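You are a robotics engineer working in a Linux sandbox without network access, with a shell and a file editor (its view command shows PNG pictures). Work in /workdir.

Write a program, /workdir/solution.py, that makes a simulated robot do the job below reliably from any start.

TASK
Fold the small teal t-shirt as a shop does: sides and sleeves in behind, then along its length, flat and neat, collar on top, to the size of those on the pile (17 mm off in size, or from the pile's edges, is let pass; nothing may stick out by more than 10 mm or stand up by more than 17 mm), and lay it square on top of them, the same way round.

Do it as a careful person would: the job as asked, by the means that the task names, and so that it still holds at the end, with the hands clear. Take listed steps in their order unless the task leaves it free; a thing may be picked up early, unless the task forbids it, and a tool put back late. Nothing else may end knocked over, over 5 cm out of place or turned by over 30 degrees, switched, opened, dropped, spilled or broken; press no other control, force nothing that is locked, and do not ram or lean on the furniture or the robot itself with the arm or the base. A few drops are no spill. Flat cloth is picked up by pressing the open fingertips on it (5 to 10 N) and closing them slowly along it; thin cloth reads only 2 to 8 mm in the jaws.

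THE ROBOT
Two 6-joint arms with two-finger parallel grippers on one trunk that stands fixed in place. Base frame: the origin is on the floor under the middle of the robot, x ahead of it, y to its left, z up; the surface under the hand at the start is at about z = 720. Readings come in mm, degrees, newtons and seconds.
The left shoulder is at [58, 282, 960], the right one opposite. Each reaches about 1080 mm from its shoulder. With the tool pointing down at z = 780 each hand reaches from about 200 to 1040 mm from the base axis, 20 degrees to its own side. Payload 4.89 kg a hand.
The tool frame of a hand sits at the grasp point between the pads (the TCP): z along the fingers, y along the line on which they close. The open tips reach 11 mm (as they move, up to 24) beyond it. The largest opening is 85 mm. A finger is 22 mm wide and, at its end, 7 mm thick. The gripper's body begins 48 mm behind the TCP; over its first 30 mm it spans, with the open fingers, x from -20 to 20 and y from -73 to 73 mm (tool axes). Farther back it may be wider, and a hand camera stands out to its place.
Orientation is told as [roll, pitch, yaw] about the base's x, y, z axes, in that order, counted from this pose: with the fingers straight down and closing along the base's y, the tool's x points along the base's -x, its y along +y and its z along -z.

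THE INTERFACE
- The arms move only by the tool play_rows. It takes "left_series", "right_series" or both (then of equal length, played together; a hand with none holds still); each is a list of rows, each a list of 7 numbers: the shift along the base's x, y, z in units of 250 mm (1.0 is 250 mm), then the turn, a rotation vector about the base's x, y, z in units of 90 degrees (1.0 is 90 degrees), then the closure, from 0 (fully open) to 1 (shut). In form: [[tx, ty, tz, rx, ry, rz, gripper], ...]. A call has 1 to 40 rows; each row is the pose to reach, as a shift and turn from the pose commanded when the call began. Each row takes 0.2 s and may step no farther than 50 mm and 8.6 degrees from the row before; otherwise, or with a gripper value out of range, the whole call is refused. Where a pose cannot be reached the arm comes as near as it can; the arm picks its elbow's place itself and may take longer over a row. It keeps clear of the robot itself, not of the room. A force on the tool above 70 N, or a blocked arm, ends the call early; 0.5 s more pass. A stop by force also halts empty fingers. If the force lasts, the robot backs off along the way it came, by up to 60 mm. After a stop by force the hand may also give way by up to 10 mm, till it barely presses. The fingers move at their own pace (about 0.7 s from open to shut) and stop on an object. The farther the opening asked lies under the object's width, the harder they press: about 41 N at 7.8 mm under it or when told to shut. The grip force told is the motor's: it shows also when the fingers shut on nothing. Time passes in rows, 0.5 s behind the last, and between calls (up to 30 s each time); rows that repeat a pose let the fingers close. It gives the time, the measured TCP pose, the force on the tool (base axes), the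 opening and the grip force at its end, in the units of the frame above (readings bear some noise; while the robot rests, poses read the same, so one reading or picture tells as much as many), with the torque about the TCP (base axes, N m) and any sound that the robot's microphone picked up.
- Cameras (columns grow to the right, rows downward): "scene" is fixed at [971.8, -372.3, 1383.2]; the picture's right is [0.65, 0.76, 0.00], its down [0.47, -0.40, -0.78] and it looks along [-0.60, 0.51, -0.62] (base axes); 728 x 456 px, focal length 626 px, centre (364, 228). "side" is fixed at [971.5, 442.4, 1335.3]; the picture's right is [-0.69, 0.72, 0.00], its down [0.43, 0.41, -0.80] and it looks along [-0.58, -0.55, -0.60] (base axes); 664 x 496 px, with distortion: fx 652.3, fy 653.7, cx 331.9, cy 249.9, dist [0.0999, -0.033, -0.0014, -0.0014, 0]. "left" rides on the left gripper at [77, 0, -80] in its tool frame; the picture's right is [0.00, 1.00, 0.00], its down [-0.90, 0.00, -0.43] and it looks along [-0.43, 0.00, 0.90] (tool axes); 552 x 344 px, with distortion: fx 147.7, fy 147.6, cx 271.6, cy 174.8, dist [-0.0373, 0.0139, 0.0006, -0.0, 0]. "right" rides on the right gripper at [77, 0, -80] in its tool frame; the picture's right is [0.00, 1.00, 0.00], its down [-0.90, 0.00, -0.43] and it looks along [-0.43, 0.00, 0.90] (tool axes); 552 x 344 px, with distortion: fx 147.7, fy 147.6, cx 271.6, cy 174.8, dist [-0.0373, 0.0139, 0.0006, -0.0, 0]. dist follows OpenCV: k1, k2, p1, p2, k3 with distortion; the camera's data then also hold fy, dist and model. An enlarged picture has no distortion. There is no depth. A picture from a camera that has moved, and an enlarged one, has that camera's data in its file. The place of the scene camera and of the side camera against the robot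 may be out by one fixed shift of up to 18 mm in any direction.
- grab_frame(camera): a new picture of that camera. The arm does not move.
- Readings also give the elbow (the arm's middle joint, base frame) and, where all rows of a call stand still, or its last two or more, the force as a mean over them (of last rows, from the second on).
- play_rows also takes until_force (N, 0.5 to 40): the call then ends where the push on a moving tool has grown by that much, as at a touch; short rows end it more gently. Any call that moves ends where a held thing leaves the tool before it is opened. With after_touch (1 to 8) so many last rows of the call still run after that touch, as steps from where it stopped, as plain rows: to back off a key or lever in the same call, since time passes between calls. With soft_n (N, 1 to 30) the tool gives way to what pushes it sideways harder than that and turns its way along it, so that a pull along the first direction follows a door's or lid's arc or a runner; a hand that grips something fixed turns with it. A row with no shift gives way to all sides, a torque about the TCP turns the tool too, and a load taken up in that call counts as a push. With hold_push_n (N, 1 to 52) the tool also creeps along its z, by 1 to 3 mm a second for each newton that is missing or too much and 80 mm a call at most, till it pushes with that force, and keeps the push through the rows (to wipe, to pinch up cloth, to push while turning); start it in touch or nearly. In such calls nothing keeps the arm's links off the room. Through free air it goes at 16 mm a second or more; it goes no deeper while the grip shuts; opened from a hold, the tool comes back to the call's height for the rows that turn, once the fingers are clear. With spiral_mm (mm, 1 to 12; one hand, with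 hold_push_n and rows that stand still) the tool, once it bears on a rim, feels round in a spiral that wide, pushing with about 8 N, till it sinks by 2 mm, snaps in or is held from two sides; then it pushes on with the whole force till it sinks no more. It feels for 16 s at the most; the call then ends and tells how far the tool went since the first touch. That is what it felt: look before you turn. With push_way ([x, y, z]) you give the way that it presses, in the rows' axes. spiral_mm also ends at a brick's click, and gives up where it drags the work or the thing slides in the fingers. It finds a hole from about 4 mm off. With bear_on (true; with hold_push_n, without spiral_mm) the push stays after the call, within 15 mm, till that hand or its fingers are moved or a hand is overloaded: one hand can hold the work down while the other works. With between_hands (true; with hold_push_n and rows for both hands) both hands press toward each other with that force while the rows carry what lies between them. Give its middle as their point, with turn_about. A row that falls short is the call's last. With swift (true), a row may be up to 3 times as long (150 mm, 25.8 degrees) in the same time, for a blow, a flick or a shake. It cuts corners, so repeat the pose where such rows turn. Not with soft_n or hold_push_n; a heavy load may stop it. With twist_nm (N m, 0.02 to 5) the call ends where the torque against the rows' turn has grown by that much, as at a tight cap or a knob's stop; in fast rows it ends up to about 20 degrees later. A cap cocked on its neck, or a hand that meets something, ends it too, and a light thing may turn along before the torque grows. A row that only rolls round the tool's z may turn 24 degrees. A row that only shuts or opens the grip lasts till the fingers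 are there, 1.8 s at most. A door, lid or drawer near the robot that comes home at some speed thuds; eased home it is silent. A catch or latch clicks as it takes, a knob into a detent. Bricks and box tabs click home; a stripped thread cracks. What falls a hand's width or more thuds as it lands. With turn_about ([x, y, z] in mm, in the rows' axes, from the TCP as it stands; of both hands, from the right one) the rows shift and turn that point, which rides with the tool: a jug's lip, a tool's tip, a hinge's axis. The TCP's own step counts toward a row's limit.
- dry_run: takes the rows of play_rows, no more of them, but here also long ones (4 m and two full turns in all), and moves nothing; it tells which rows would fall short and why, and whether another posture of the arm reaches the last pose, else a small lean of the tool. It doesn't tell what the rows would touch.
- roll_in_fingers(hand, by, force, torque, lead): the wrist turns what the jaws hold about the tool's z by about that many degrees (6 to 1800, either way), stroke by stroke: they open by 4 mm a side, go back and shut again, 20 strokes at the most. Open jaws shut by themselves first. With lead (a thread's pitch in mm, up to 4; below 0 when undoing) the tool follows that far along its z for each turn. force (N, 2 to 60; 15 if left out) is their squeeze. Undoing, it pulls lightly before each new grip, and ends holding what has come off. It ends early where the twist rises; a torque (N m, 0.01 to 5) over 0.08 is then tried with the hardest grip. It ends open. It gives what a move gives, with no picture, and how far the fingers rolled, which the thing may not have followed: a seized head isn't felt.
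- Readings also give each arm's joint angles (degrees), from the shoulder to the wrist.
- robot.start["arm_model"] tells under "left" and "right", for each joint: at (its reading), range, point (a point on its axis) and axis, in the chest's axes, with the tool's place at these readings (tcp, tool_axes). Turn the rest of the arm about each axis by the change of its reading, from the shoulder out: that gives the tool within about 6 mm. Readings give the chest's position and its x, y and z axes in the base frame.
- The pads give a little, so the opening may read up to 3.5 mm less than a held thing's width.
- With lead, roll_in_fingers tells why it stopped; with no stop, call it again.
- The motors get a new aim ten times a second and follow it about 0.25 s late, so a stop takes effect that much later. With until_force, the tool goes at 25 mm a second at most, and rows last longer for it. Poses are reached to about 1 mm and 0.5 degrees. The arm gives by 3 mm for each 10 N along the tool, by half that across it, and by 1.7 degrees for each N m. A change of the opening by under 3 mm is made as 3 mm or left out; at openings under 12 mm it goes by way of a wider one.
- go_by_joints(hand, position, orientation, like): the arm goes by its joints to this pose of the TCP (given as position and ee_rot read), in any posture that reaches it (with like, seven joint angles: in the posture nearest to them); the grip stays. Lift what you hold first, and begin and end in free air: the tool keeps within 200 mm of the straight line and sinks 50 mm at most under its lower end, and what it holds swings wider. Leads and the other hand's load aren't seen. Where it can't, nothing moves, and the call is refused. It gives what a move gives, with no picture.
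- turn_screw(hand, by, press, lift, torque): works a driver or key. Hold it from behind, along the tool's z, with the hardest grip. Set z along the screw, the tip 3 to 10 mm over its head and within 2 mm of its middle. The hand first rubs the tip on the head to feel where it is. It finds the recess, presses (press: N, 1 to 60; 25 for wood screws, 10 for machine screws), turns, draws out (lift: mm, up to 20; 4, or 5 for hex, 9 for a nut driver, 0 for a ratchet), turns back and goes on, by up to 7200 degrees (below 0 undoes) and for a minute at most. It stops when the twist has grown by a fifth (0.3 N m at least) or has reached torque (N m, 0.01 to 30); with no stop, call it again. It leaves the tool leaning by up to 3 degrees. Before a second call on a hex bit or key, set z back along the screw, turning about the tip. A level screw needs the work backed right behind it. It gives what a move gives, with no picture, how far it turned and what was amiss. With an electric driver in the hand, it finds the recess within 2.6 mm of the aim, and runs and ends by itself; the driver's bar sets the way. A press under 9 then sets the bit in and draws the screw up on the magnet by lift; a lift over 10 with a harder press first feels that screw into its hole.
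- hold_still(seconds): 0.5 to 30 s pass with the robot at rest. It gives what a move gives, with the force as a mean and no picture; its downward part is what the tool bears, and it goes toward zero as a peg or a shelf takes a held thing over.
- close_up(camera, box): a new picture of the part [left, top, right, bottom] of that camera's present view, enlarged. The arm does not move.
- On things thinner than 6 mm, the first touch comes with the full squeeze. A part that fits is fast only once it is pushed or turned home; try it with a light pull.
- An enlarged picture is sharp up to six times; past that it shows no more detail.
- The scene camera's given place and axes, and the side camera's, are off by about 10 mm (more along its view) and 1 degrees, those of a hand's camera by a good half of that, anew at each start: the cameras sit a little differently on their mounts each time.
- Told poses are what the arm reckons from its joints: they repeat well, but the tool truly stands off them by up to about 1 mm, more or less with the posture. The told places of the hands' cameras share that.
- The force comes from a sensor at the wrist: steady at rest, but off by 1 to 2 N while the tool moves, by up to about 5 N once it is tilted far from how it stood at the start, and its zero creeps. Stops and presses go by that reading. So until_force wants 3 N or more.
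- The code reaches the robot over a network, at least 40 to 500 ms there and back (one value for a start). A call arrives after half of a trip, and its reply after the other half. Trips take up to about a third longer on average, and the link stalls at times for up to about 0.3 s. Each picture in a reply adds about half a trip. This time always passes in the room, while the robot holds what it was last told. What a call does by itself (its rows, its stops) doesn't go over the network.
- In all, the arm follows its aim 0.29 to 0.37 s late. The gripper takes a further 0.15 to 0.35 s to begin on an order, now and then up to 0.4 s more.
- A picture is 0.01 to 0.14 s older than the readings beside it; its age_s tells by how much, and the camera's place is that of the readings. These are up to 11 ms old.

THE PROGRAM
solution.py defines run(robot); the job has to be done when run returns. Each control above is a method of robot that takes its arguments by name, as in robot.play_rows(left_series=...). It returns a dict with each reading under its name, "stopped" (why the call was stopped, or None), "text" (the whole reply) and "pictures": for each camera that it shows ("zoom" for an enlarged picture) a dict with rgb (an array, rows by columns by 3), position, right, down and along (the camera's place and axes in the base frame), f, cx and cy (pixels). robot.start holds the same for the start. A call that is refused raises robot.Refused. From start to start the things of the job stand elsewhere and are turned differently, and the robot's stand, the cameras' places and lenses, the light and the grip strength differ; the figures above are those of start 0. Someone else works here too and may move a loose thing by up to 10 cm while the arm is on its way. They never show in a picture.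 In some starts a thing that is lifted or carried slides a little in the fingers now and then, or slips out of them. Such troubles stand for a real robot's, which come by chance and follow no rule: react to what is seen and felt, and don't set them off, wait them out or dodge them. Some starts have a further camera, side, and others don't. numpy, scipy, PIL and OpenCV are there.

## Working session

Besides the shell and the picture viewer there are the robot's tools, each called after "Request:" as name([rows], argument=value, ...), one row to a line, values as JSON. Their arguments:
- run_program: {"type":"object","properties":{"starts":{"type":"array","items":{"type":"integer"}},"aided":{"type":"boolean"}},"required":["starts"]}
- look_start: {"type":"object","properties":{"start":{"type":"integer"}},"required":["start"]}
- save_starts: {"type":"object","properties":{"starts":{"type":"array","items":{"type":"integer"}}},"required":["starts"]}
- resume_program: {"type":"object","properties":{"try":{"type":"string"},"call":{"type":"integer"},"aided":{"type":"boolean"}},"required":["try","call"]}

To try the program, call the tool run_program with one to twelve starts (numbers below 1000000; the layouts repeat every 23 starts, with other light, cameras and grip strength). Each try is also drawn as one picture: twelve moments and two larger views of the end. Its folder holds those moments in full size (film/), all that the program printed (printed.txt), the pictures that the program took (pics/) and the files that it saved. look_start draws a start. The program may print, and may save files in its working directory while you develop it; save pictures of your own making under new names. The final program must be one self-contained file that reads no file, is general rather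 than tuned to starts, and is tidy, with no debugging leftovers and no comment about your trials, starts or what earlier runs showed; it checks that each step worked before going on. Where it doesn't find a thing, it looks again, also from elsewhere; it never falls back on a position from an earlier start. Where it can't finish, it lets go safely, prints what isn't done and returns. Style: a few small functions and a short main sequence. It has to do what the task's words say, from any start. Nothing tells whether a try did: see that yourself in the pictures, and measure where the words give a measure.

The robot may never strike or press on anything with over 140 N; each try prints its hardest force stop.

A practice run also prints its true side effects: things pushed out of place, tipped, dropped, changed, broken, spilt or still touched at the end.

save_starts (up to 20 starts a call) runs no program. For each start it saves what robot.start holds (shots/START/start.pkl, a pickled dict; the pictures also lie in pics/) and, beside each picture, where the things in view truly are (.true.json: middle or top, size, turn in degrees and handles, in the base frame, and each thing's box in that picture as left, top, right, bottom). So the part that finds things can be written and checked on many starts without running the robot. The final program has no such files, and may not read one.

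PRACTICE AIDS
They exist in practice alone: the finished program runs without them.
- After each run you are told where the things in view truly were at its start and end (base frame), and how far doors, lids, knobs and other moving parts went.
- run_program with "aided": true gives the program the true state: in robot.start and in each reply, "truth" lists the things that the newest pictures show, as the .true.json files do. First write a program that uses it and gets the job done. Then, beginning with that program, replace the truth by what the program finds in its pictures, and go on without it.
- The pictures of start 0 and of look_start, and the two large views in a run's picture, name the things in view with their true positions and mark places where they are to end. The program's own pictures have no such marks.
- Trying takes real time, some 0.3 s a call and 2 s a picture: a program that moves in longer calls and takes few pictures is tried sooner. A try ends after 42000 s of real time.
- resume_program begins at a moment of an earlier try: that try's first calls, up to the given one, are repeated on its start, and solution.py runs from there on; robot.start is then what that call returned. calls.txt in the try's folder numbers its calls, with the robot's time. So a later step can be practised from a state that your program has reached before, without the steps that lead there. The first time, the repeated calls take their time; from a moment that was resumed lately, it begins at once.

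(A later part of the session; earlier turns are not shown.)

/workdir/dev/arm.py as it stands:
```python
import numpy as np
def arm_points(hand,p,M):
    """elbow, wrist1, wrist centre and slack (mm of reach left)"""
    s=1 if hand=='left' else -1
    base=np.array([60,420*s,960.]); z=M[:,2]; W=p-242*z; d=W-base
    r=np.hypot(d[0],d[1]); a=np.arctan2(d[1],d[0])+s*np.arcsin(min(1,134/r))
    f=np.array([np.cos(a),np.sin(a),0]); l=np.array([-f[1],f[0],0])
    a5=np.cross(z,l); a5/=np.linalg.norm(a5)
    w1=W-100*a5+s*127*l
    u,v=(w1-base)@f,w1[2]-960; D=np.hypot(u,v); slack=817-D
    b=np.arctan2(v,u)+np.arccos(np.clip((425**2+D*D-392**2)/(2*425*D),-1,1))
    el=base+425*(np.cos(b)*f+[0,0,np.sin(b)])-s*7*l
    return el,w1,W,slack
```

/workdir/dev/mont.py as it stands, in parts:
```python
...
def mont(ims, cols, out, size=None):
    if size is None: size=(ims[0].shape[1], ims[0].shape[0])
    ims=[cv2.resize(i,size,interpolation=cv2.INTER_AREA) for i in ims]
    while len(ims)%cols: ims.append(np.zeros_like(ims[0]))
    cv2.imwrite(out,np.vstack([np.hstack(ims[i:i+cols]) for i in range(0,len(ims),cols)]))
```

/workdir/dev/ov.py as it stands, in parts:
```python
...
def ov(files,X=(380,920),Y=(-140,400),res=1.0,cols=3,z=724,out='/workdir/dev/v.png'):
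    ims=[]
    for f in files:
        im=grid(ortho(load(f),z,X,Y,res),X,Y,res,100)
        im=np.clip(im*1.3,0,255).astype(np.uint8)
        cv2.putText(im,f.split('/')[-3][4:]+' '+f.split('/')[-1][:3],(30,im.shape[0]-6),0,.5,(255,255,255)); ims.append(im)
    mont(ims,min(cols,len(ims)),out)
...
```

```bash
cd /workdir/dev; cat lib2.py; echo ------; cat e3.py; echo ------; cat e4.py
```

```text
import time
import numpy as np, cv2
from scipy.spatial.transform import Rotation
HANDS=('left','right'); SIDE={'left':1,'right':-1}
TABLE=720.0; FINGER=24.0
T0=time.time()
def note(*a):
    with open('log.txt','a') as f: print(*a,file=f)
def unit(v): return np.asarray(v,float)/np.linalg.norm(v)
def perp(v): return np.array([-v[1],v[0]])
def heading(v): return np.degrees(np.arctan2(v[1],v[0]))
def toward(a): return np.array([np.cos(np.radians(a)),np.sin(np.radians(a))])
def pose(xy,height,yaw=0.0,tilt=(0,0),gap=0.0): return np.array([xy[0],xy[1],TABLE+height,yaw,tilt[0],tilt[1],gap],float)
def arm_base(hand): return np.array([60.0,420.0*SIDE[hand],960.0])
def tool_pose(poses):
    turn=Rotation.from_rotvec(poses[:,[5,4,4]]*[1,-1,0],degrees=True)*Rotation.from_rotvec(poses[:,[3,3,3]]*[0,0,1],degrees=True)
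    axes=turn.as_matrix(); tcp=poses[:,:3]+FINGER*axes[:,:,2]
    tcp[:,2]+=9*np.abs(axes[:,2,0])
    return tcp,turn
def spare_reach(hand,poses):
    tcp,turn=tool_pose(poses); back=turn.as_matrix()[:,:,2]
    wrist=tcp+242*back-arm_base(hand)
    a=np.arctan2(wrist[:,1],wrist[:,0])+SIDE[hand]*np.arcsin(np.minimum(1,134/np.hypot(wrist[:,0],wrist[:,1])))
    across=np.c_[-np.sin(a),np.cos(a),0*a]; link=np.cross(across,back)
    end=wrist-100*link/np.linalg.norm(link,axis=1,keepdims=True)
    return 817-np.hypot(end[:,0]*np.cos(a)+end[:,1]*np.sin(a),end[:,2])
def leaned(hand,poses,margin=10):
    poses=np.array(poses,float); out=poses[:,:2]-arm_base(hand)[:2]; out/=np.linalg.norm(out,axis=1,keepdims=True)
    for _ in range(150):
        short=(spare_reach(hand,poses)<margin)&((poses[:,4:6]*out).sum(1)<70)
        if not short.any(): break
        poses[short,4:6]+=0.5*out[short]
    return poses
def jaw_yaw(axis,near):
    return (heading(axis)-90-near+90)%180-90+near
class Arms:
    def __init__(s,robot):
        s.robot=robot; s.reading=robot.start; s.truth=None; s.at={}
        for h in HANDS: s.resync(h,s.reading[h+'_grip_width'] if s.reading[h+'_grip_width']>12 else 0)
        s.log('start')
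    def resync(s,h,gap):
        turn=Rotation.from_euler('xyz',s.reading[h+'_ee_rot'],degrees=True); axes=turn.as_matrix(); back=axes[:,2]
        tilt=-back[:2]*np.degrees(np.arccos(min(1,back[2])))/max(np.hypot(*back[:2]),1e-9)
        yaw=(Rotation.from_rotvec([tilt[1],-tilt[0],0],degrees=True).inv()*turn).as_rotvec(degrees=True)[2]
        tip=np.array(s.reading[h+'_position'])-FINGER*back-[0,0,9*abs(axes[2,0])]
        s.at[h]=np.array([*tip,yaw,*tilt,min(gap,85)])
    def log(s,tag=''):
        l=s.reading
        note(f"[{time.time()-T0:5.0f}s t={l['t']:.1f}] {tag} {(l['stopped'] or '')[:70]}",*[f"{h[0]}:{np.round(l[h+'_position']).astype(int)} {np.round(l[h+'_ee_rot']).astype(int)} F{l[h+'_force']} w{l[h+'_grip_width']}" for h in HANDS])
        if 'short' in l['text']: note('   ',[x for x in l['text'].split('\n') if 'short' in x])
        s.tr(l)
    def tr(s,l):
        for t in l.get('truth',[]) or []:
            if 'teal' in t['name']:
                if s.truth is None or t['own_corners']!=s.truth['own_corners']: note('      T',np.array(t['own_corners']).astype(int).tolist(),'neck',t['neck'],'open',t['lies_open'],'top',t['top_z'])
                s.truth=t
    def plan(s,ways,step=48):
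        rows={h:[] for h in ways}; last={h:s.at[h] for h in ways}
        for i in range(len(next(iter(ways.values())))):
            limit=step[i] if isinstance(step,list) else step
            fine={h:leaned(h,np.linspace(last[h],ways[h][i],201)) for h in ways}; cost=np.zeros(200)
            for h in ways:
                tcp,turn=tool_pose(fine[h])
                cost=np.maximum(cost,np.linalg.norm(np.diff(tcp,axis=0),axis=1)/limit)
                cost=np.maximum(cost,np.degrees((turn[1:]*turn[:-1].inv()).magnitude())/7.6)
                last[h]=ways[h][i]
            total=np.r_[0,np.cumsum(cost+1e-9)]; n=int(np.ceil(total[-1]))
            for h in ways:
                rows[h]+=list(np.stack([np.interp(np.arange(1,n+1)*total[-1]/n,total,c) for c in fine[h].T],1))
        return {h:np.array(r) for h,r in rows.items()}
    def series(s,rows):
        out={}
        for h,r in rows.items():
            tcp,turn=tool_pose(np.vstack([s.at[h],r]))
            out[h+'_series']=np.c_[(tcp[1:]-tcp[0])/250,(turn[1:]*turn[0].inv()).as_rotvec(degrees=True)/90,np.clip(1-r[:,6]/85,0,1)].tolist()
        return out
    def move(s,ways,step=48,tag='',**options):
        rows=s.plan(ways,step)
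        for i in range(0,len(next(iter(rows.values()))),40):
            part={h:r[i:i+40] for h,r in rows.items()}
            s.reading=s.robot.play_rows(**s.series(part),**options); s.log(tag)
            s.at.update({h:r[-1] for h,r in part.items()})
            off=max(np.linalg.norm(tool_pose(r[-1:])[0][0]-s.reading[h+'_position']) for h,r in part.items())
            if s.reading['stopped'] or off>15 or 'short' in s.reading['text']:
                for h in part: s.resync(h,s.at[h][6])
                return False
        return True
    def shifted(s,h,xy=(0,0),up=0,gap=None):
        p=s.at[h]+[xy[0],xy[1],up,0,0,0,0]
        if gap is not None: p[6]=gap
        return p
    def pic(s,cam,box=None):
        rep=s.robot.grab_frame(camera=cam) if box is None else s.robot.close_up(camera=cam,box=list(box))
        s.tr(rep)
        return rep['pictures'].get('zoom') if box is not None else rep['pictures'][cam]
------
PARK={'left':pose((520,400),300,gap=85),'right':pose((520,-300),300,gap=85)}
def up(b,h,z): return b.shifted(h,up=max(0,TABLE+z-b.at[h][2]))
def look(b,x=680,y=110):
    b.move({'left':[up(b,'left',90),pose((x,y),385,gap=85)],'right':[up(b,'right',90),PARK['right']]},tag='look')
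    b.pic('left',[130,24,422,208]); b.pic('side')
def down(b,G,w,tag):
    W={}
    for h in HANDS:
        if h in G:
            g=leaned(h,[G[h]],14)[0]; g[6]=w; g[2]+=np.interp(w,[30,47,65],[1.6,0.5,-3.5])
            W[h]=[g+[0,0,70,0,0,0,0],g+[0,0,18,0,0,0,0],g,g]
        else: W[h]=[PARK[h]]*4
    b.move(W,step=[48,48,11,48],tag=tag+' down')
def pair(c,z,hd,d,tilt=0):
    f=toward(hd)
    return {h:pose(np.array(c)+SIDE[h]*d/2*perp(f),z,hd-90*SIDE[h],f*tilt) for h in HANDS}
def seq(b,poses,**kw): return b.move({h:[p[h] for p in poses] for h in HANDS},**kw)
def shut(b): return {h:b.shifted(h,gap=0) for h in HANDS}
def hem_grasp(b,hd,inn,tag):
    c=np.array(b.truth['own_corners'])[:2,:2]; f=toward(hd)
    c=c[np.argsort(-c@perp(f))]; u=unit(c[0]-c[1]); f=-perp(u); hd=heading(f)
    down(b,{h:pose(p+f*inn-SIDE[h]*u*18,0,hd-90*SIDE[h]) for h,p in zip(HANDS,c)},36,tag)
    return c.mean(0),hd,np.linalg.norm(c[0]-c[1])-36
def stretch(b,c,z,hd,d):
    seq(b,[pair(c,z,hd,d+70)],step=5,tag='stretch',until_force=3)
    d=np.linalg.norm(b.at['left'][:2]-b.at['right'][:2])-8; note('d',d); return d
def frame(b):
    c=np.array(b.truth['own_corners'])[:,:2]; o=c[:2].mean(0); v=unit(np.array(b.truth['neck'][:2])-o)
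    return o,perp(v),v,c
def release(b,D,tag,gap=36):
    b.move({h:[b.shifted(h,gap=gap),b.shifted(h,d*25,15,gap),b.shifted(h,d*30,70,gap)] for h,d in D.items()},tag=tag+' open')
def fold(b,J,tag,tilt=15):
    down(b,{h:j[0] for h,j in J.items()},32,tag)
    n=int(max(np.linalg.norm((q-p)[:2]) for p,q in J.values())/24); P={}; D={}
    for h,(p,q) in J.items():
        p=b.shifted(h,gap=0); D[h]=unit((q-p)[:2]); r=np.linalg.norm((q-p)[:2])/2; q=q.copy(); q[4:6]-=tilt*D[h]; P[h]=[p]
        for k in range(1,n+1):
            a=np.pi*k/n; s=(1-np.cos(a))/2*.5+k/n*.5
            P[h].append(p+(q-p)*s+[0,0,.72*r*np.sin(a),0,0,0,0])
    b.move(P,tag=tag+' fold'); b.pic('side'); release(b,D,tag)
def run(robot):
    b=Arms(robot); b.pic('side')
    note(robot.dry_run(left_series=[[0,-1.2,0,0,0,0,0]],right_series=[[0,.5,0,0,0,0,0]])); note(robot.dry_run(left_series=[[0,0.1,0,0,0,0,0]]))
    c,hd,d=hem_grasp(b,0,15,'a'); y0=105
    seq(b,[shut(b),pair(c+[30,0],100,hd,d),pair([520,y0],300,0,d),pair([430,y0],450,0,d)],tag='lift')
    d=stretch(b,[430,y0],450,0,d); b.pic('scene'); b.pic('side')
    seq(b,[pair([x,y0],z,0,d,t) for x,z,t in [(340,380,0),(350,110,0),(470,40,-15),(750,20,-15),(870,8,-15)]],tag='lay')
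    release(b,{h:toward(0) for h in HANDS},'lay',44); look(b)
    for k,(far,near) in enumerate([('left','right'),('right','left')]):
        if k==0: o,u,v,c=frame(b)
        else: c=frame(b)[3]
        U=u*np.sign(u[1])*SIDE[far]
        tip=c[2+np.argmax(c[2:]@U)]; hem=c[np.argmax(c[:2]@U)]
        mir=lambda p,uf:p+U*(2*uf+14-2*((p-o)@U))
        p1=hem+v*25-U*4; p2=tip-14*U-28*v
        a=unit(.87*U-.49*v); a2=unit(.87*U+.49*v); y2=jaw_yaw(a,0); t=perp(a)*np.sign(perp(a)[0])*33
        J={far:(pose(p1,0,jaw_yaw(U,0)),pose(mir(p1,87),11,jaw_yaw(U,0))),near:(pose(p2,0,y2,t),pose(mir(p2,92),14+5*k,jaw_yaw(a2,y2),(33,0)))}
        if k: b.move({'left':[pose((500,50),250,0,(30,0),85)],'right':[pose((700,-250),250,gap=85)]})
        fold(b,J,'side'+far); look(b)
    n=np.array(b.truth['neck'][:2]); J={}
    for h in HANDS:
        U=u*np.sign(u[1])*SIDE[h]; y=jaw_yaw(v,-90*SIDE[h])
        J[h]=(pose(n+U*68-v*16,0,y,-U*8),pose(o+U*68+v*20,18,y,-U*8))
    fold(b,J,'length',tilt=10); look(b)
    U=u*np.sign(u[1]); p=o+v*90-U*80
    down(b,{'right':pose(p,0,jaw_yaw(U,0))},48,'sled')
    c=np.array([751,-290.]); l=perp(toward(-7))
    W=lambda s,z:pose(c+l*s,z,-7)
    b.move({'right':[b.shifted('right',gap=0),b.shifted('right',-U*30,55,0),W(170,125),W(40,120),W(-50,95),W(-85,74)]},step=25,tag='sled'); b.pic('side'); b.pic('right')
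    release(b,{'right':-l*.4},'sled',44)
    b.move({'right':[pose((740,-290),340,gap=85)]})
    b.pic('right',[156,30,396,200]); b.pic('side')
------
import pickle
def run(robot):
    b=Arms(robot); home={h:b.at[h].copy() for h in HANDS}
    hd=heading(-perp(home['left'][:2]-home['right'][:2])); f=toward(hd); note('hd',hd)
    for k,(fw,inw,z,yaw,tilt) in enumerate([(0,40,390,0,-12),(0,40,340,-60,0),(0,20,250,0,18),(0,40,340,55,0)]):
        b.move({h:[pose(home[h][:2]+f*fw-SIDE[h]*perp(f)*inw,z,hd+yaw*SIDE[h],f*tilt,85)]*2 for h in HANDS})
        for h in HANDS:
            b.pic(h,[116,8,436,208])
            if k<2: b.pic(h)
    b.move({'left':[pose((500,330),200,gap=30)],'right':[pose((450,-180),200,gap=30)]})
    rng=np.random.default_rng(int(home['left'][0]*10)); data=[]
    for i in range(110):
        c=np.array([rng.uniform(500,780),rng.uniform(-150,250)]); a=rng.uniform(-130,130); d=rng.uniform(20,300); z=rng.choice([0,60,400],p=[.5,.3,.2])
        W={h:[pose(c+SIDE[h]*d/2*perp(toward(a)),z+rng.uniform(0,60),rng.uniform(-100,100),rng.normal(0,10,2),30)] for h in HANDS}
        rows={h:leaned(h,np.linspace(b.at[h],W[h][0],41)[1:]) for h in HANDS}
        try: data.append((rows,robot.dry_run(**b.series(rows))['text']))
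        except robot.Refused as e: note(e)
    pickle.dump(data,open('dry.pkl','wb'))
```

View /workdir/start0/pics/000_scene.png

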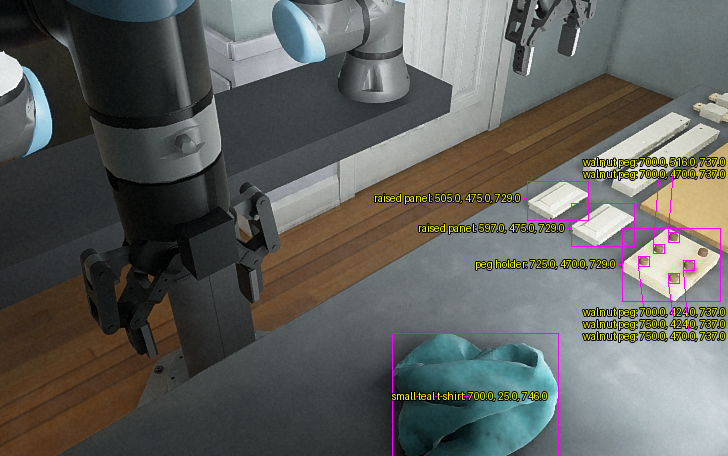

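```bash
cd /workdir; cat dev/vis.py dev/ov.py dev/mock.py dev/col.py; ls runs/013_start0 runs/013_start0/pics; cat shots/0/pics/000_scene.true.json | head -c 2500
```

```text
import numpy as np, cv2, json, pickle
def load(path):
    p=json.load(open(path[:-4]+'.json'))
    p={k:(np.array(v) if isinstance(v,list) else v) for k,v in p.items()}
    p['rgb']=cv2.imread(path)[:,:,::-1].copy(); return p
def project(p,P):
    d=np.asarray(P,float)-p['position']; z=d@p['along']
    x=d@p['right']/np.maximum(z,1e-3); y=d@p['down']/np.maximum(z,1e-3)
    r2=x*x+y*y; ok=(z>20)&(r2<5.5)
    if 'dist' in p:
        k1,k2,p1,p2,k3=p['dist']; s=1+k1*r2+k2*r2*r2+k3*r2**3
        x,y=x*s+2*p1*x*y+p2*(r2+2*x*x),y*s+p1*(r2+2*y*y)+2*p2*x*y
    u=np.where(ok,p['cx']+p['f']*x,-1e4); v=np.where(ok,p['cy']+p.get('fy',p['f'])*y,-1e4)
    return u,v
def ortho(p,z=720,x=(150,1200),y=(-800,800),res=2.0):
    X,Y=np.meshgrid(np.arange(x[1],x[0],-res),np.arange(y[1],y[0],-res),indexing='ij')
    u,v=project(p,np.dstack([X,Y,np.full_like(X,z)]))
    return cv2.remap(p['rgb'],u.astype(np.float32)-.5,v.astype(np.float32)-.5,cv2.INTER_LINEAR)
def grid(im,x=(150,1200),y=(-800,800),res=2.0,step=100):
    im=im[:,:,::-1].copy()
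    for gx in range(int(np.ceil(x[0]/step))*step,int(x[1]),step):
        r=int((x[1]-gx)/res); im[r,::4]=(0,255,255); cv2.putText(im,str(gx),(0,r),0,.35,(0,255,255))
    for gy in range(int(np.ceil(y[0]/step))*step,int(y[1]),step):
        c=int((y[1]-gy)/res)
        if c<im.shape[1]: im[::4,c]=(0,255,255); cv2.putText(im,str(gy),(c,10),0,.35,(0,255,255))
    return im
import sys,glob
from vis import *
from mont import mont
def ov(files,X=(380,920),Y=(-140,400),res=1.0,cols=3,z=724,out='/workdir/dev/v.png'):
    ims=[]
    for f in files:
        im=grid(ortho(load(f),z,X,Y,res),X,Y,res,100)
        im=np.clip(im*1.3,0,255).astype(np.uint8)
        cv2.putText(im,f.split('/')[-3][4:]+' '+f.split('/')[-1][:3],(30,im.shape[0]-6),0,.5,(255,255,255)); ims.append(im)
    mont(ims,min(cols,len(ims)),out)
if __name__=='__main__':
    ov(sorted(glob.glob('/workdir/runs/'+sys.argv[1]+'/pics/*_zoom.png'))[int(sys.argv[2]):])
import sys,numpy as np,pickle,importlib.util
from scipy.spatial.transform import Rotation as Rot
sys.path.insert(0,'/workdir/dev')
from arm import arm_points
class Refused(Exception): pass
def segd(a,b,c,d):
    t=np.linspace(0,1,15)[:,None]; P=a+(b-a)*t; Q=c+(d-c)*t
    return np.linalg.norm(P[:,None]-Q[None],axis=2).min()
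def caps(h,p,R):
    M=R.as_matrix()@np.diag([-1,1,-1]); el,w1,W,sl=arm_points(h,p,M); s=1 if h=='left' else -1
    base=np.array([60,420*s,960.]); z=M[:,2]
    d=W-base; a=np.arctan2(d[1],d[0])+s*np.arcsin(min(1,134/np.hypot(d[0],d[1]))); l=np.array([-np.sin(a),np.cos(a),0])
    return [(el,w1,45),(w1,w1-s*160*l,45),(w1-s*127*l,W,45),(W+z*-45,p-z*90,42),(p-z*90,p-z*30,25),(p-z*110,p-z*90+M[:,0]*85,22)],sl
class Mock:
    Refused=Refused
    def __init__(s,start,truth=None):
        s.start=dict(start); s.t=0; s.truth=truth
        s.p={h:np.array(start[h+'_position'],float) for h in('left','right')}; s.R={h:Rot.from_euler('xyz',start[h+'_ee_rot'],degrees=True) for h in s.p}; s.g={h:0 for h in s.p}
        if truth: s.start['truth']=truth(0)
        s.n=0
    def rep(s):
        r={'t':s.t,'stopped':None,'text':'','pictures':{}}
        for h in s.p: r.update({h+'_position':s.p[h].tolist(),h+'_ee_rot':s.R[h].as_euler('xyz',degrees=True).tolist(),h+'_force':[0,0,0],h+'_grip_width':max(3,85*(1-s.g[h]))})
        if s.truth: r['truth']=s.truth(s.n)
        return r
    def play_rows(s,left_series=None,right_series=None,**kw):
        S={h:v for h,v in(('left',left_series),('right',right_series)) if v}; p0=dict(s.p); R0=dict(s.R); n=len(next(iter(S.values()))); s.n+=1
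        assert n<=40 and all(len(v)==n for v in S.values()); clear=1e9; sl=1e9
        for i in range(n if 'until_force' not in kw else min(n,2)):
            for h,v in S.items():
                p=p0[h]+np.array(v[i][:3])*250; R=Rot.from_rotvec(np.array(v[i][3:6])*np.pi/2)*R0[h]
                if np.linalg.norm(p-s.p[h])>50.01 or np.degrees((R*s.R[h].inv()).magnitude())>8.6 or not 0<=v[i][6]<=1: print('REFUSED call',s.n,h,i,np.linalg.norm(p-s.p[h]),np.degrees((R*s.R[h].inv()).magnitude()))
                s.p[h],s.R[h],s.g[h]=p,R,v[i][6]
            for h in S:
                M=s.R[h].as_matrix(); d=s.p[h]+242*M[:,2]-[60,420 if h=='left' else -420,0]; hd=np.arctan2(d[1],d[0])+(1 if h=='left' else -1)*np.arcsin(134/np.hypot(d[0],d[1]))
                l=np.array([-np.sin(hd),np.cos(hd),0]); a5=np.cross(l,M[:,2]); j6=np.degrees(np.arctan2(-a5@M[:,1],a5@M[:,0]))
                if abs(j6)>168: print('J6',h,s.n,i,j6)
            A,a=caps('left',s.p['left'],s.R['left']); B,b=caps('right',s.p['right'],s.R['right']); sl=min(sl,a,b)
            c=min((segd(x[0],x[1],y[0],y[1])-x[2]-y[2],ia,ib) for ia,x in enumerate(A) for ib,y in enumerate(B))
            if c[0]<clear: clear=c[0]; wh=(i,c[1],c[2])
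            last=c[0]
        s.t+=n*.2+.5
        print(s.n,'rows',n,'t %.1f'%s.t,'clear %.0f (end %.0f) slack %.0f'%(clear,last,sl),wh,*[np.round(s.p[h]) for h in s.p])
        return s.rep()
    def dry_run(s,**k): return {"text":""}
    def grab_frame(s,camera): r=s.rep(); r['pictures'][camera]=None; return r
    def close_up(s,camera,box): r=s.rep(); r['pictures']['zoom']=None; return r
import pickle,glob,re,collections
exec(open('lib2.py').read())
def links(hand,poses):
    tcp,turn=tool_pose(poses); axes=turn.as_matrix(); back=axes[:,:,2]; s=SIDE[hand]; base=arm_base(hand)
    wrist=tcp+242*back; d=wrist-base
    a=np.arctan2(d[:,1],d[:,0])+s*np.arcsin(np.minimum(1,134/np.hypot(d[:,0],d[:,1])))
    f=np.c_[np.cos(a),np.sin(a),0*a]; across=np.c_[-np.sin(a),np.cos(a),0*a]; link=np.cross(across,back); link/=np.linalg.norm(link,axis=1,keepdims=True)
    w2=wrist-100*link; w1=w2+s*127*across
    u,v=((w1-base)*f).sum(1),w1[:,2]-960; D=np.hypot(u,v)
    b=np.arctan2(v,u)+np.arccos(np.clip((425**2+D*D-392**2)/(2*425*D),-1,1))
    el=base+425*(np.cos(b)[:,None]*f+np.c_[0*b,0*b,np.sin(b)])
    inn=-s*across
    return [(base+138*inn,el+138*inn),(el,el+160*inn),(el+7*inn,w1),(w1,w2+20*inn),(w2-20*link,wrist),(wrist+20*back,tcp+100*back),(tcp+100*back,tcp+20*back),(tcp+100*back,tcp+85*back-80*axes[:,:,0])]
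def dists(A,B):
    t=np.linspace(0,1,12)[None,:,None]
    P=[a[:,None]+(b-a)[:,None]*t for a,b in A]; Q=[a[:,None]+(b-a)[:,None]*t for a,b in B]
    return np.array([[np.linalg.norm(p[:,:,None]-q[:,None],axis=3).min((1,2)) for q in Q] for p in P]).transpose(2,0,1)
if __name__=='__main__':
    cnt=collections.Counter(); free=[]; hit=[]; other=[]
    for f in glob.glob('../runs/013_*/dry.pkl'):
        for rows,text in pickle.load(open(f,'rb')):
            m=[(int(a),b) for a,b in re.findall(r'\(row (\d+): ([^;]*);',text)]
            D=dists(links('left',rows['left']),links('right',rows['right']))
            if not m: cnt['ok']+=1; free+=list(D[::2]); continue
            r,why=min(m); cnt[why]+=1; free+=list(D[:max(0,r-1)][::-2])
            if 'other arm' in why: hit.append(D[r-1])
            else: other.append((why,rows['left'][r-1].round(),rows['right'][r-1].round()))
    print(cnt); print(*other[:8],sep='\n')
    pickle.dump((np.array(free),np.array(hit)),open('col.pkl','wb'))
    F=np.array(free); F=np.minimum(F,F.transpose(0,2,1)); print(len(F),len(hit)); print(F.min(0).round())
    R=F.min(0); H=np.array(hit); ex=(H-R).reshape(len(H),-1); print(np.percentile(ex.min(1),[5,25,50,75,90,95,99,100]).round())
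runs/013_start0:
calls.txt
dry.pkl
film
film.png
log.txt
pics
printed.txt
solution.py

runs/013_start0/pics:
000_left.json
000_left.png
000_right.json
000_right.png
000_scene.json
000_scene.png
000_side.json
000_side.png
002_zoom.json
002_zoom.png
003_left.json
003_left.png
004_zoom.json
004_zoom.png
005_right.json
005_right.png
008_zoom.json
008_zoom.png
009_left.json
009_left.png
010_zoom.json
010_zoom.png
011_right.json
011_right.png
013_zoom.json
013_zoom.png
014_zoom.json
014_zoom.png
017_zoom.json
017_zoom.png
018_zoom.json
018_zoom.png
{"time_s": 0.0, "things": [{"name": "small teal t-shirt", "centre": [700.0, 25.0, 746.0], "corners": [[603.0, 90.0, 725.0], [618.0, -33.0, 751.0], [771.0, -91.0, 727.0], [764.0, 120.0, 728.0]], "top_z": 793.0, "own_corners": [[716.0, 13.0, 721.0], [699.0, 78.0, 721.0], [688.0, 119.0, 725.0], [743.0, -65.0, 721.0]], "lies_open": 0.24, "neck": [732.0, 135.0, 721.0], "box": [392, 333, 558, 456]}, {"name": "folded t-shirt", "centre": [754.0, -290.0, 772.0], "size": [189.0, 229.0, 21.0], "yaw": -97.0, "tilt": 0, "foot_top_z": [762.0, 782.0]}, {"name": "folded t-shirt", "centre": [752.0, -295.0, 751.0], "size": [189.0, 229.0, 21.0], "yaw": -96.0, "tilt": 0, "foot_top_z": [738.0, 763.0]}, {"name": "folded t-shirt", "centre": [757.0, -303.0, 730.0], "size": [189.0, 229.0, 21.0], "yaw": -99.0, "tilt": 0, "foot_top_z": [718.0, 742.0]}, {"name": "walnut peg", "centre": [700.0, 424.0, 737.0], "size": [14.0, 14.0, 22.0], "yaw": -90.0, "tilt": 0, "foot_top_z": [726.0, 748.0], "box": [638, 256, 649, 266]}, {"name": "raised panel", "centre": [505.0, 475.0, 729.0], "size": [104.0, 58.0, 19.0], "yaw": -90.0, "tilt": 0, "foot_top_z": [720.0, 739.0], "box": [527, 181, 588, 220]}, {"name": "raised panel", "centre": [597.0, 475.0, 729.0], "size": [104.0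, 58.0, 19.0], "yaw": -90.0, "tilt": 0, "foot_top_z": [720.0, 739.0], "box": [571, 203, 634, 246]}, {"name": "walnut peg", "centre": [700.0, 470.0, 737.0], "size": [14.0, 14.0, 22.0], "yaw": -90.0, "tilt": 0, "foot_top_z": [726.0, 748.0], "box": [653, 244, 664, 253]}, {"name": "walnut peg", "centre": [750.0, 424.0, 737.0], "size": [14.0, 14.0, 22.0], "yaw": -90.0, "tilt": 0, "foot_top_z": [726.0, 748.0], "box": [668, 273, 679, 283]}, {"name": "peg holder", "centre": [725.0, 470.0, 729.0], "size": [132.0, 90.0, 18.0], "yaw": -90.0, "tilt": 0, "foot_top_z": [720.0, 738.0], "box": [622, 228, 720, 301]}, {"name": "walnut peg", "centre": [750.0, 470.0, 737.0], "size": [14.0, 14.0, 22.0], "yaw": -90.0, "tilt": 0, "foot_top_z": [726.0, 748.0], "box": [683, 260, 694, 270]}, {"name": "walnut peg", "centre": [700.0, 516.0, 737.0], "size": [14.0, 14.0, 22.0], "yaw": -90.0, "tilt": 0, "foot_top_z": [726.0, 748.0], "box": [668, 232, 679, 242]}]}
```

```bash
cd /workdir/dev; cat mont.py; cat > t1.py <<'E'
import glob,cv2,numpy as np
from mont import mont
ims=[]
for s in (0,9,10):
    for f in ['000_left','000_right','002_zoom','004_zoom']:
        im=cv2.imread(f'../runs/013_start{s}/pics/{f}.png'); ims.append(cv2.resize(im,(460,288)))
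mont(ims,4,'v.png')
E
python t1.py; cat ../runs/013_start0/log.txt | cut -c1-220
```

```text
import cv2, numpy as np, sys
def mont(ims, cols, out, size=None):
    if size is None: size=(ims[0].shape[1], ims[0].shape[0])
    ims=[cv2.resize(i,size,interpolation=cv2.INTER_AREA) for i in ims]
    while len(ims)%cols: ims.append(np.zeros_like(ims[0]))
    cv2.imwrite(out,np.vstack([np.hstack(ims[i:i+cols]) for i in range(0,len(ims),cols)]))
[    0s t=0.0] start  l:[ 547  277 1068] [0 0 0] F[0.0, 0.0, 0.0] w85.2 r:[ 621 -259 1020] [0 0 0] F[0.0, 0.0, 0.0] w85.2
      T [[716, 13, 721], [699, 78, 721], [688, 119, 725], [743, -65, 721]] neck [732.0, 135.0, 721.0] open 0.24 top 793.0
hd 7.8113884223832075
[    6s t=1.6]   l:[ 557  238 1135] [ 0 12  8] F[-0.3, -0.1, -0.2] w85.2 r:[ 620 -219 1135] [ 0 12  8] F[-0.2, 0.3, -0.1] w85.2
[   34s t=6.0]   l:[ 553  237 1084] [  0   0 -52] F[0.0, -0.2, 0.0] w85.2 r:[ 615 -220 1085] [ 0  0 68] F[0.5, -0.1, 0.1] w85.2
[   58s t=10.5]   l:[543 256 996] [  0 -18   8] F[0.4, 0.2, 0.2] w85.2 r:[ 610 -240  996] [  0 -18   8] F[0.3, 0.3, -0.2] w85.2
[   78s t=14.2]   l:[ 552  238 1084] [ 0  0 63] F[0.1, 0.4, -0.2] w85.2 r:[ 615 -220 1084] [  0   0 -47] F[0.2, 0.0, -0.1] w85.2
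[   93s t=17.9]   l:[500 330 944] [0 0 0] F[0.0, -0.5, -0.1] w30.0 r:[ 450 -180  944] [0 0 0] F[0.7, 0.0, 0.3] w30.0
```

View /workdir/dev/v.png

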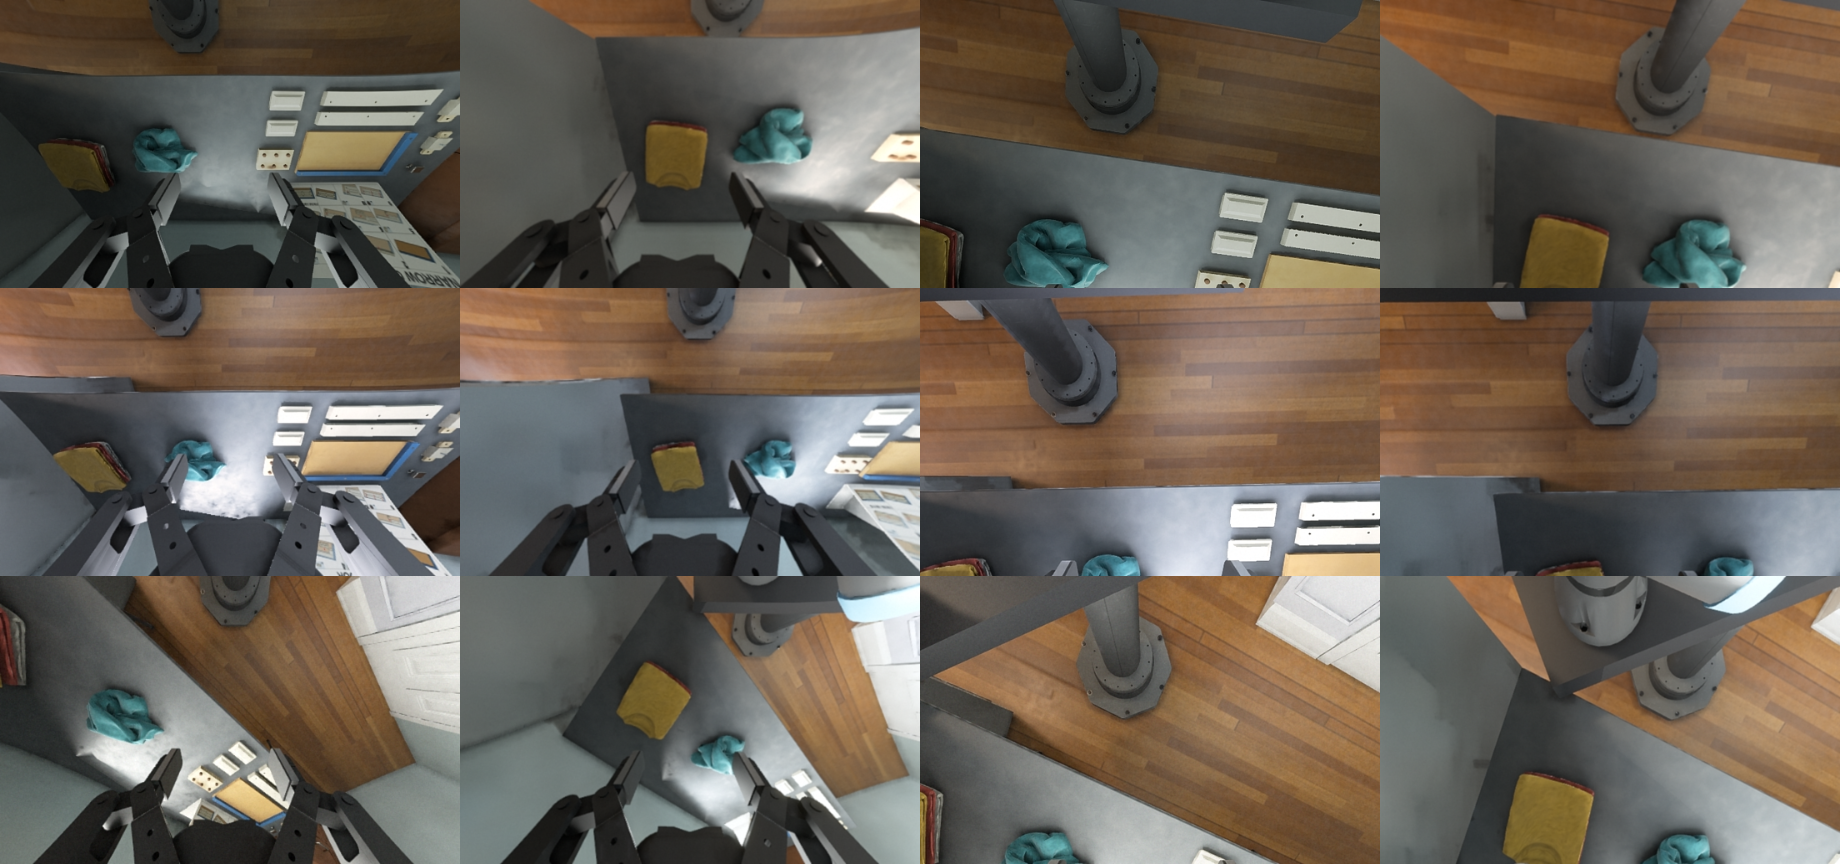

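```bash
cd /workdir/dev; ls ../runs/012_start0/pics ../runs/008_start0/pics | grep png | tr '\n' ' '; cat > t1.py <<'E'
from ov import *
ov(sorted(glob.glob('/workdir/runs/012_start0/pics/*_zoom.png')),X=(380,960),Y=(-400,400),res=1.4,cols=3)
E
python t1.py; cat e2.py | head -80; cut -c1-200 ../runs/012_start0/log.txt
```

```text
000_left.png 000_right.png 000_scene.png 000_side.png 009_zoom.png 014_side.png 018_zoom.png 020_zoom.png 021_side.png 029_scene.png 030_side.png 036_zoom.png 037_side.png 042_side.png 046_zoom.png 047_side.png 052_side.png 056_zoom.png 057_side.png 062_side.png 066_zoom.png 067_side.png 071_side.png 072_right.png 075_zoom.png 076_side.png PARK={'left':[520,400,1050],'right':[520,-300,1050]}
def perp(v): return np.array([-v[1],v[0]])
def L(h,p,R): return (p,lean(h,p,R))
def up(b,h,z):
    p=b.pos(h); p[2]=max(z,p[2]); return L(h,p,b.rot(h))
def look(b,x=680,y=110):
    b.way({'left':[up(b,'left',850),([x,y,1130],rz(0),0),()],'right':[up(b,'right',850),(PARK['right'],rz(0),0),()]},tag='look')
    b.pic('left',[130,24,422,208]); b.pic('side')
def down(b,G,w,tag,z0=0,T=None):
    W={}
    for h in HANDS:
        if h in G:
            p,y=G[h]; R=(T[h] if T else Rot.identity())*rz(y); R=lean(h,[*p,760],R,10)
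            P=lambda dz:np.array([*p,720+z0+dz+9*abs(R.apply([1,0,0])[2])])+R.apply([0,0,tipz(w)-720])
            W[h]=[(P(75),lean(h,P(75),R,5),1-w/85),(P(18),R),(P(0),),()]
        else: W[h]=[(PARK[h],rz(0),0),(),(),()]
    b.way(W,step=[48,48,11,48],tag=tag+' down')
def pair(c,z,hd,d,ref=0):
    f=np.array([np.cos(np.radians(hd)),np.sin(np.radians(hd))])
    return {h:L(h,[*(np.array(c)+SG[h]*d/2*perp(f)),z],rz(hd-90*SG[h])) for h in HANDS}
def seq(b,poses,**kw): return b.way({h:[p[h] for p in poses] for h in HANDS},**kw)
def hem_grasp(b,hd,body,tag):
    c=np.array(b.truth['own_corners'])[:2,:2]; f=np.array([np.cos(np.radians(hd)),np.sin(np.radians(hd))])
    c=c[np.argsort(-c@perp(f))]; u=unit(c[0]-c[1]); f=-perp(u); hd=np.degrees(np.arctan2(f[1],f[0]))
    down(b,{h:(p+body*f*(16 if tag=='a' else 8)-SG[h]*u*18,hd-90*SG[h]) for h,p in zip(HANDS,c)},36,tag)
    return c.mean(0),hd,np.linalg.norm(c[0]-c[1])-36
def stretch(b,c,z,hd,d):
    seq(b,[pair(c,z,hd,d+70)],step=5,tag='stretch',until_force=3)
    d=np.linalg.norm(b.pos('left')-b.pos('right'))-8; note('d',d); return d
SHUT={h:(None,None,1) for h in HANDS}; OPEN={h:(None,None,.6) for h in HANDS}
def frame(b):
    c=np.array(b.truth['own_corners'])[:,:2]; o=c[:2].mean(0); v=unit(np.array(b.truth['neck'][:2])-o)
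    return o,perp(v),v,c
def fold(b,J,zend,tag,tilt=20,T=None,z0=0):
    G={h:(p,y) for h,(p,y,q,y2) in J.items()}; down(b,G,32,tag,T=T)
    n=int(max(np.linalg.norm(q-p) for p,y,q,y2 in J.values())/24); P={}; O={}
    for h,(p,y1,q,y2) in J.items():
        d=unit(q-p); rows=[(b.pos(h),b.rot(h),1)]; r=np.linalg.norm(q-p)/2
        for k in range(1,n+1):
            a=np.pi*k/n; s=(1-np.cos(a))/2*.5+k/n*.5
            R=Rot.from_rotvec(np.radians(tilt*k/n)*np.array([-d[1],d[0],0]))*(T[h] if T else Rot.identity())*rz(y1+(y2-y1)*k/n)
            tip=np.array([*(p+(q-p)*s),722+zend[h]*k/n+.72*r*np.sin(a)+9*abs(R.apply([1,0,0])[2])])
            R=lean(h,tip+[0,0,24],R,15)
            rows.append((tip+R.apply([0,0,24]),R,1))
        P[h]=rows; e=rows[-1][0]
        O[h]=[(None,None,.68),L(h,e+[*(d*20),20],R),L(h,e+[*(d*20),70],R)]
    b.path(P,tag=tag+' fold'); b.pic('side'); b.way(O,tag=tag+' open')
def run(robot):
    b=Bot(robot); b.pic('side')
    c,hd,d=hem_grasp(b,0,1,'a')
    seq(b,[SHUT,pair(c+[40,0],850,hd,d),pair([650,60],1190,-45,d),pair([650,-20],1190,-90,d-10),pair([650,130],950,-90,d),pair([650,230],800,-90,d),pair([650,300],752,-90,d)][:3]+[pair([650,240],1190,-90,d-10),pair([650,130],950,-90,d),pair([650,10],800,-90,d),pair([650,-60],752,-90,d)],tag='turn')
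    seq(b,[OPEN,{h:up(b,h,800) for h in HANDS}],tag='open'); look(b)
    c,hd,d=hem_grasp(b,90,1,'b')
    y0=100
    seq(b,[SHUT,pair(c+[0,30],850,hd,d),pair([600,60],1190,45,d),pair([430,y0],1190,0,d)],tag='lift')
    d=stretch(b,[430,y0],1190,0,d); b.pic('scene'); b.pic('side')
    seq(b,[pair([x,y0],z,0,d) for x,z in [(350,1100),(370,850),(480,780),(800,762),(865,752)]],tag='lay')
    seq(b,[OPEN,{h:L(h,b.pos(h)+[15,0,50],b.rot(h)) for h in HANDS}],tag='open'); look(b)
    for k,(far,near) in enumerate([('left','right'),('right','left')]):
        if k==0: o,u,v,c=frame(b)
        else: c=frame(b)[3]
        s=np.sign(u[1])*SG[far]; U=u*s
        tip=c[2+np.argmax(c[2:]@U)]; hem=c[np.argmax(c[:2]@U)]
        mir=lambda p,uf:p+U*(2*uf+14-2*((p-o)@U))
        p1=hem+v*25-U*4; p2=tip-14*U-28*v
        a=unit(.87*U-.49*v); a2=unit(.87*U+.49*v); y2=yaw_for(near,a,0)
        J={far:(p1,yaw_for(far,U,0),mir(p1,87),yaw_for(far,U,0)),near:(p2,y2,mir(p2,92),yaw_for(near,a2,y2))}
        ax=a*np.sign(a[1]); T={far:Rot.identity(),near:Rot.from_rotvec(np.radians(-30)*np.array([*ax,0]))}
        fold(b,J,{far:9,near:12+5*k},'side'+far,T=T,tilt=12); look(b)
    n=np.array(b.truth['neck'][:2]); J={}; T={}
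    for h in HANDS:
        U=u*np.sign(u[1])*SG[h]; p=n+U*68-v*16; y=yaw_for(h,v,-90*SG[h]); q=o+U*68+v*20
        J[h]=(p,y,q,y); T[h]=Rot.from_euler('x',-15*SG[h],degrees=True)
    fold(b,J,{h:16 for h in HANDS},'length',tilt=10,T=T); look(b)
    U=u*np.sign(u[1]); p=o+v*90-U*80
    down(b,{'right':(p,yaw_for('right',U,0))},48,'sled')
    c=np.array([754,-290.]); f=np.array([np.cos(np.radians(-7)),np.sin(np.radians(-7))]); l=perp(f)
    W=lambda s,z:([*(c+l*s),z],rz(-7))
    b.way({'right':[(None,None,1),([*(p-U*30),800],),W(170,870),W(40,865),W(-50,840),W(-85,818)]},step=25,tag='sled'); b.pic('side'); b.pic('right')
    b.way({'right':[(None,None,.55),W(-95,845),W(-90,900),([740,-290,1080],rz(0),0),()]},tag='open')
[    2s t=43.6] start  l:[ 680  101 1130] [0 0 0] F[0.3, -0.1, -0.7] w85.2 r:[ 560 -260 1000] [0 0 0] F[0.0, 0.3, -0.1] w85.2
      T [[425, -37, 723], [413, 266, 726], [756, 363, 727], [750, -84, 721]] neck [835.0, 135.0, 722.0] open 0.95 top 744.0
{'stopped': None, 'text': 'left hand would fall short: row 1 (row 1: joint 3 at its end (1 is at the shoulder); short by 85.0 mm and 0.0 degrees; no clear posture reaches the last pose from here; it d
{'stopped': None, 'text': 'every row is in reach', 'every row is in reach': '', 'truth': [{'name': 'small teal t-shirt', 'centre': [643.0, 126.0, 724.0], 'corners': [[748.0, 371.0, 726.0], [414.0, 271
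[   39s t=49.2] a down  l:[428 248 746] [  0   0 -88] F[-0.2, 0.1, 0.8] w35.5 r:[439 -18 745] [ 0  0 92] F[0.2, 0.1, 2.0] w36.4
      T [[424, -37, 718], [413, 266, 725], [756, 363, 727], [750, -84, 721]] neck [835.0, 135.0, 722.0] open 0.95 top 744.0
[  150s t=54.3] lift  l:[ 430  239 1194] [  0   0 -90] F[0.6, 0.3, -1.1] w2.4 r:[ 430  -29 1194] [ 0  0 90] F[0.9, 0.5, -0.5] w3.1
      T [[429, -50, 1167], [430, 256, 1173], [400, 296, 835], [429, -92, 840]] neck [381.0, 109.0, 771.0] open 0.16 top 1185.0
[  182s t=56.3] stretch stopped in row 6 (left hand): the force on the tool changed by as much l:[ 430  254 1194] [  0   0 -90] F[0.6, -2.1, -0.8] w2.4 r:[ 430  -43 1194] [ 0  0 90] F[0.0, 2.4, -0.2] 
      T [[429, -64, 1167], [429, 271, 1172], [412, 274, 832], [444, -77, 838]] neck [420.0, 117.0, 777.0] open 0.13 top 1185.0
d 288.8168865306904
      T [[429, -64, 1167], [430, 271, 1172], [409, 274, 832], [428, -71, 837]] neck [411.0, 116.0, 777.0] open 0.12 top 1185.0
      T [[429, -64, 1167], [430, 271, 1172], [420, 279, 832], [444, -77, 838]] neck [409.0, 116.0, 777.0] open 0.13 top 1185.0
[  309s t=62.7] lay  l:[876 249 752] [-15   0 -90] F[-0.2, -1.6, 0.2] w2.4 r:[873 -42 754] [ 6 -4 90] F[-0.6, 1.7, 1.6] w3.1
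      T [[869, -61, 727], [870, 266, 733], [562, 339, 729], [557, -73, 742]] neck [479.0, 101.0, 722.0] open 0.91 top 745.0
[  366s t=65.3] lay open  l:[904 250 823] [-10  -1 -90] F[-0.2, -0.6, 0.2] w44.4 r:[900 -43 823] [ 0 -7 90] F[0.6, 0.2, -0.5] w43.9
      T [[872, -47, 727], [873, 259, 732], [562, 342, 729], [563, -73, 742]] neck [480.0, 100.0, 722.0] open 0.93 top 744.0
[  385s t=69.7] look  l:[ 680  110 1129] [0 0 0] F[0.6, 0.5, -0.1] w85.2 r:[ 522 -300 1044] [0 0 0] F[0.2, -0.2, 0.0] w85.2
[  429s t=75.4] sideleft down  l:[848 255 746] [0 0 1] F[-0.1, 1.2, 4.5] w31.6 r:[580 335 748] [  0 -33 -29] F[0.5, 0.8, 2.5] w31.6
      T [[872, -47, 727], [872, 257, 730], [561, 342, 728], [563, -73, 742]] neck [480.0, 100.0, 722.0] open 0.93 top 744.0
[  667s t=84.1] sideleft fold  l:[850 139 754] [15  0  1] F[-0.3, 0.7, 2.8] w4.0 r:[582  67 759] [ -4 -36  32] F[2.2, 0.5, 0.0] w1.9
      T [[899, -25, 743], [870, 148, 741], [568, 68, 747], [566, -66, 742]] neck [485.0, 108.0, 722.0] open 0.71 top 756.0
[  746s t=87.1] sideleft open  l:[850 108 824] [15  0  1] F[0.2, -0.5, 0.4] w36.0 r:[582  37 829] [ -4 -36  32] F[1.4, 0.5, -0.8] w36.0
      T [[899, -26, 743], [874, 130, 739], [560, 65, 739], [566, -66, 742]] neck [485.0, 108.0, 722.0] open 0.72 top 758.0
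[  763s t=90.2] look  l:[ 680  110 1128] [0 0 0] F[-0.4, -0.4, -0.6] w84.8 r:[ 520 -300 1044] [0 0 0] F[0.4, -0.2, 0.3] w85.2
[  779s t=94.0]   l:[488  50 996] [  0 -30   0] F[0.9, 1.2, 0.9] w84.8 r:[ 700 -251  995] [0 0 0] F[0.1, -0.5, -0.1] w85.2
[  788s t=96.7] sideright down  l:[582 -59 817] [  0 -33  30] F[0.4, 0.4, 0.3] w31.6 r:[860 -42 831] [0 0 1] F[0.6, 0.2, 0.1] w31.6
    ['right hand out of reach, approached as far as the arm can: row 8 (row 8: the arm would meet the other arm; short by 28.0 mm and 0.0 degrees)']
[  795s t=98.7] sideright fold  l:[582 -47 825] [  1 -32  24] F[1.4, 0.1, 0.8] w0.0 r:[860 -37 833] [0 0 1] F[0.0, -0.4, -0.1] w0.0
    ['right hand out of reach, approached as far as the arm can: row 2 (row 2: the arm would meet the other arm; short by 5.0 mm and 1.0 degrees)']
[  805s t=101.2] sideright open  l:[582 -21 841] [  1 -32  24] F[0.8, 0.7, 1.0] w36.0 r:[860 -37 833] [0 0 1] F[0.0, -0.4, -0.1] w36.0
    ['right hand out of reach, approached as far as the arm can: row 2 (row 2: the arm would meet the other arm; short by 29.0 mm and 0.0 degrees)']
[  815s t=104.3] look  l:[ 680  110 1128] [0 0 0] F[-0.1, 0.2, -0.4] w85.2 r:[ 520 -300 1043] [0 0 0] F[0.0, 0.1, -0.1] w85.2
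[  885s t=110.5] length down  l:[500 179 748] [  0  -8 -89] F[-0.3, -0.3, 5.3] w31.9 r:[502  37 747] [ 0 -8 91] F[0.3, -0.9, 2.4] w31.9
[ 1164s t=119.7] length fold  l:[856 177 763] [-10  -7 -89] F[-0.5, -0.3, 2.2] w6.0 r:[856  34 762] [  5 -11  90] F[0.4, 0.3, 0.0] w1.9
      T [[884, -30, 743], [870, 126, 731], [785, 64, 725], [707, 32, 742]] neck [838.0, 111.0, 742.0] open 0.35 top 759.0
      T [[886, -30, 743], [870, 126, 731], [785, 64, 725], [707, 32, 742]] neck [838.0, 111.0, 742.0] open 0.35 top 759.0
[ 1247s t=122.6] length open  l:[886 177 833] [-10  -8 -89] F[-0.1, -0.9, 0.1] w36.0 r:[883  32 832] [ -1 -14  91] F[1.2, -0.4, -0.9] w36.0
      T [[887, -30, 743], [871, 125, 731], [785, 64, 725], [704, 32, 740]] neck [843.0, 113.0, 751.0] open 0.36 top 770.0
[ 1260s t=127.2] look  l:[ 680  110 1129] [0 0 0] F[0.6, 0.2, 0.2] w85.2 r:[ 521 -300 1044] [0 0 0] F[-0.3, -0.3, 0.1] w85.2
[ 1298s t=131.9] sled down  l:[ 520  399 1044] [0 0 0] F[-0.4, -0.3, 0.5] w85.2 r:[786  26 747] [0 0 1] F[-1.1, -0.6, 6.7] w48.4
      T [[888, -30, 743], [871, 125, 731], [785, 68, 723], [705, 31, 741]] neck [844.0, 111.0, 751.0] open 0.36 top 771.0
[ 1551s t=138.3] sled  l:[ 520  400 1044] [0 0 0] F[-0.6, -0.4, 0.2] w85.2 r:[ 742 -373  820] [ 0  0 -7] F[1.0, 2.8, 4.6] w7.2
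      T [[826, -336, 783], [842, -283, 790], [747, -338, 791], [702, -365, 783]] neck [834.0, -311.0, 796.0] open 0.26 top 828.0
      T [[826, -336, 783], [842, -284, 790], [747, -339, 791], [702, -365, 783]] neck [834.0, -311.0, 796.0] open 0.26 top 828.0
      T [[826, -336, 783], [842, -284, 790], [747, -339, 791], [702, -366, 783]] neck [834.0, -311.0, 796.0] open 0.26 top 828.0
[ 1714s t=143.3] sled open  l:[ 520  399 1044] [0 0 0] F[-0.3, -0.2, 0.1] w85.2 r:[ 740 -385  888] [ 0  0 -7] F[1.0, -0.6, 0.2] w43.9
      T [[826, -337, 784], [843, -283, 789], [747, -337, 792], [702, -367, 783]] neck [836.0, -310.0, 795.0] open 0.28 top 825.0
[ 1722s t=145.2]   l:[ 520  400 1044] [0 0 0] F[0.1, 0.0, 0.2] w85.2 r:[ 740 -289 1084] [0 0 0] F[0.3, -0.8, -0.3] w85.2
```

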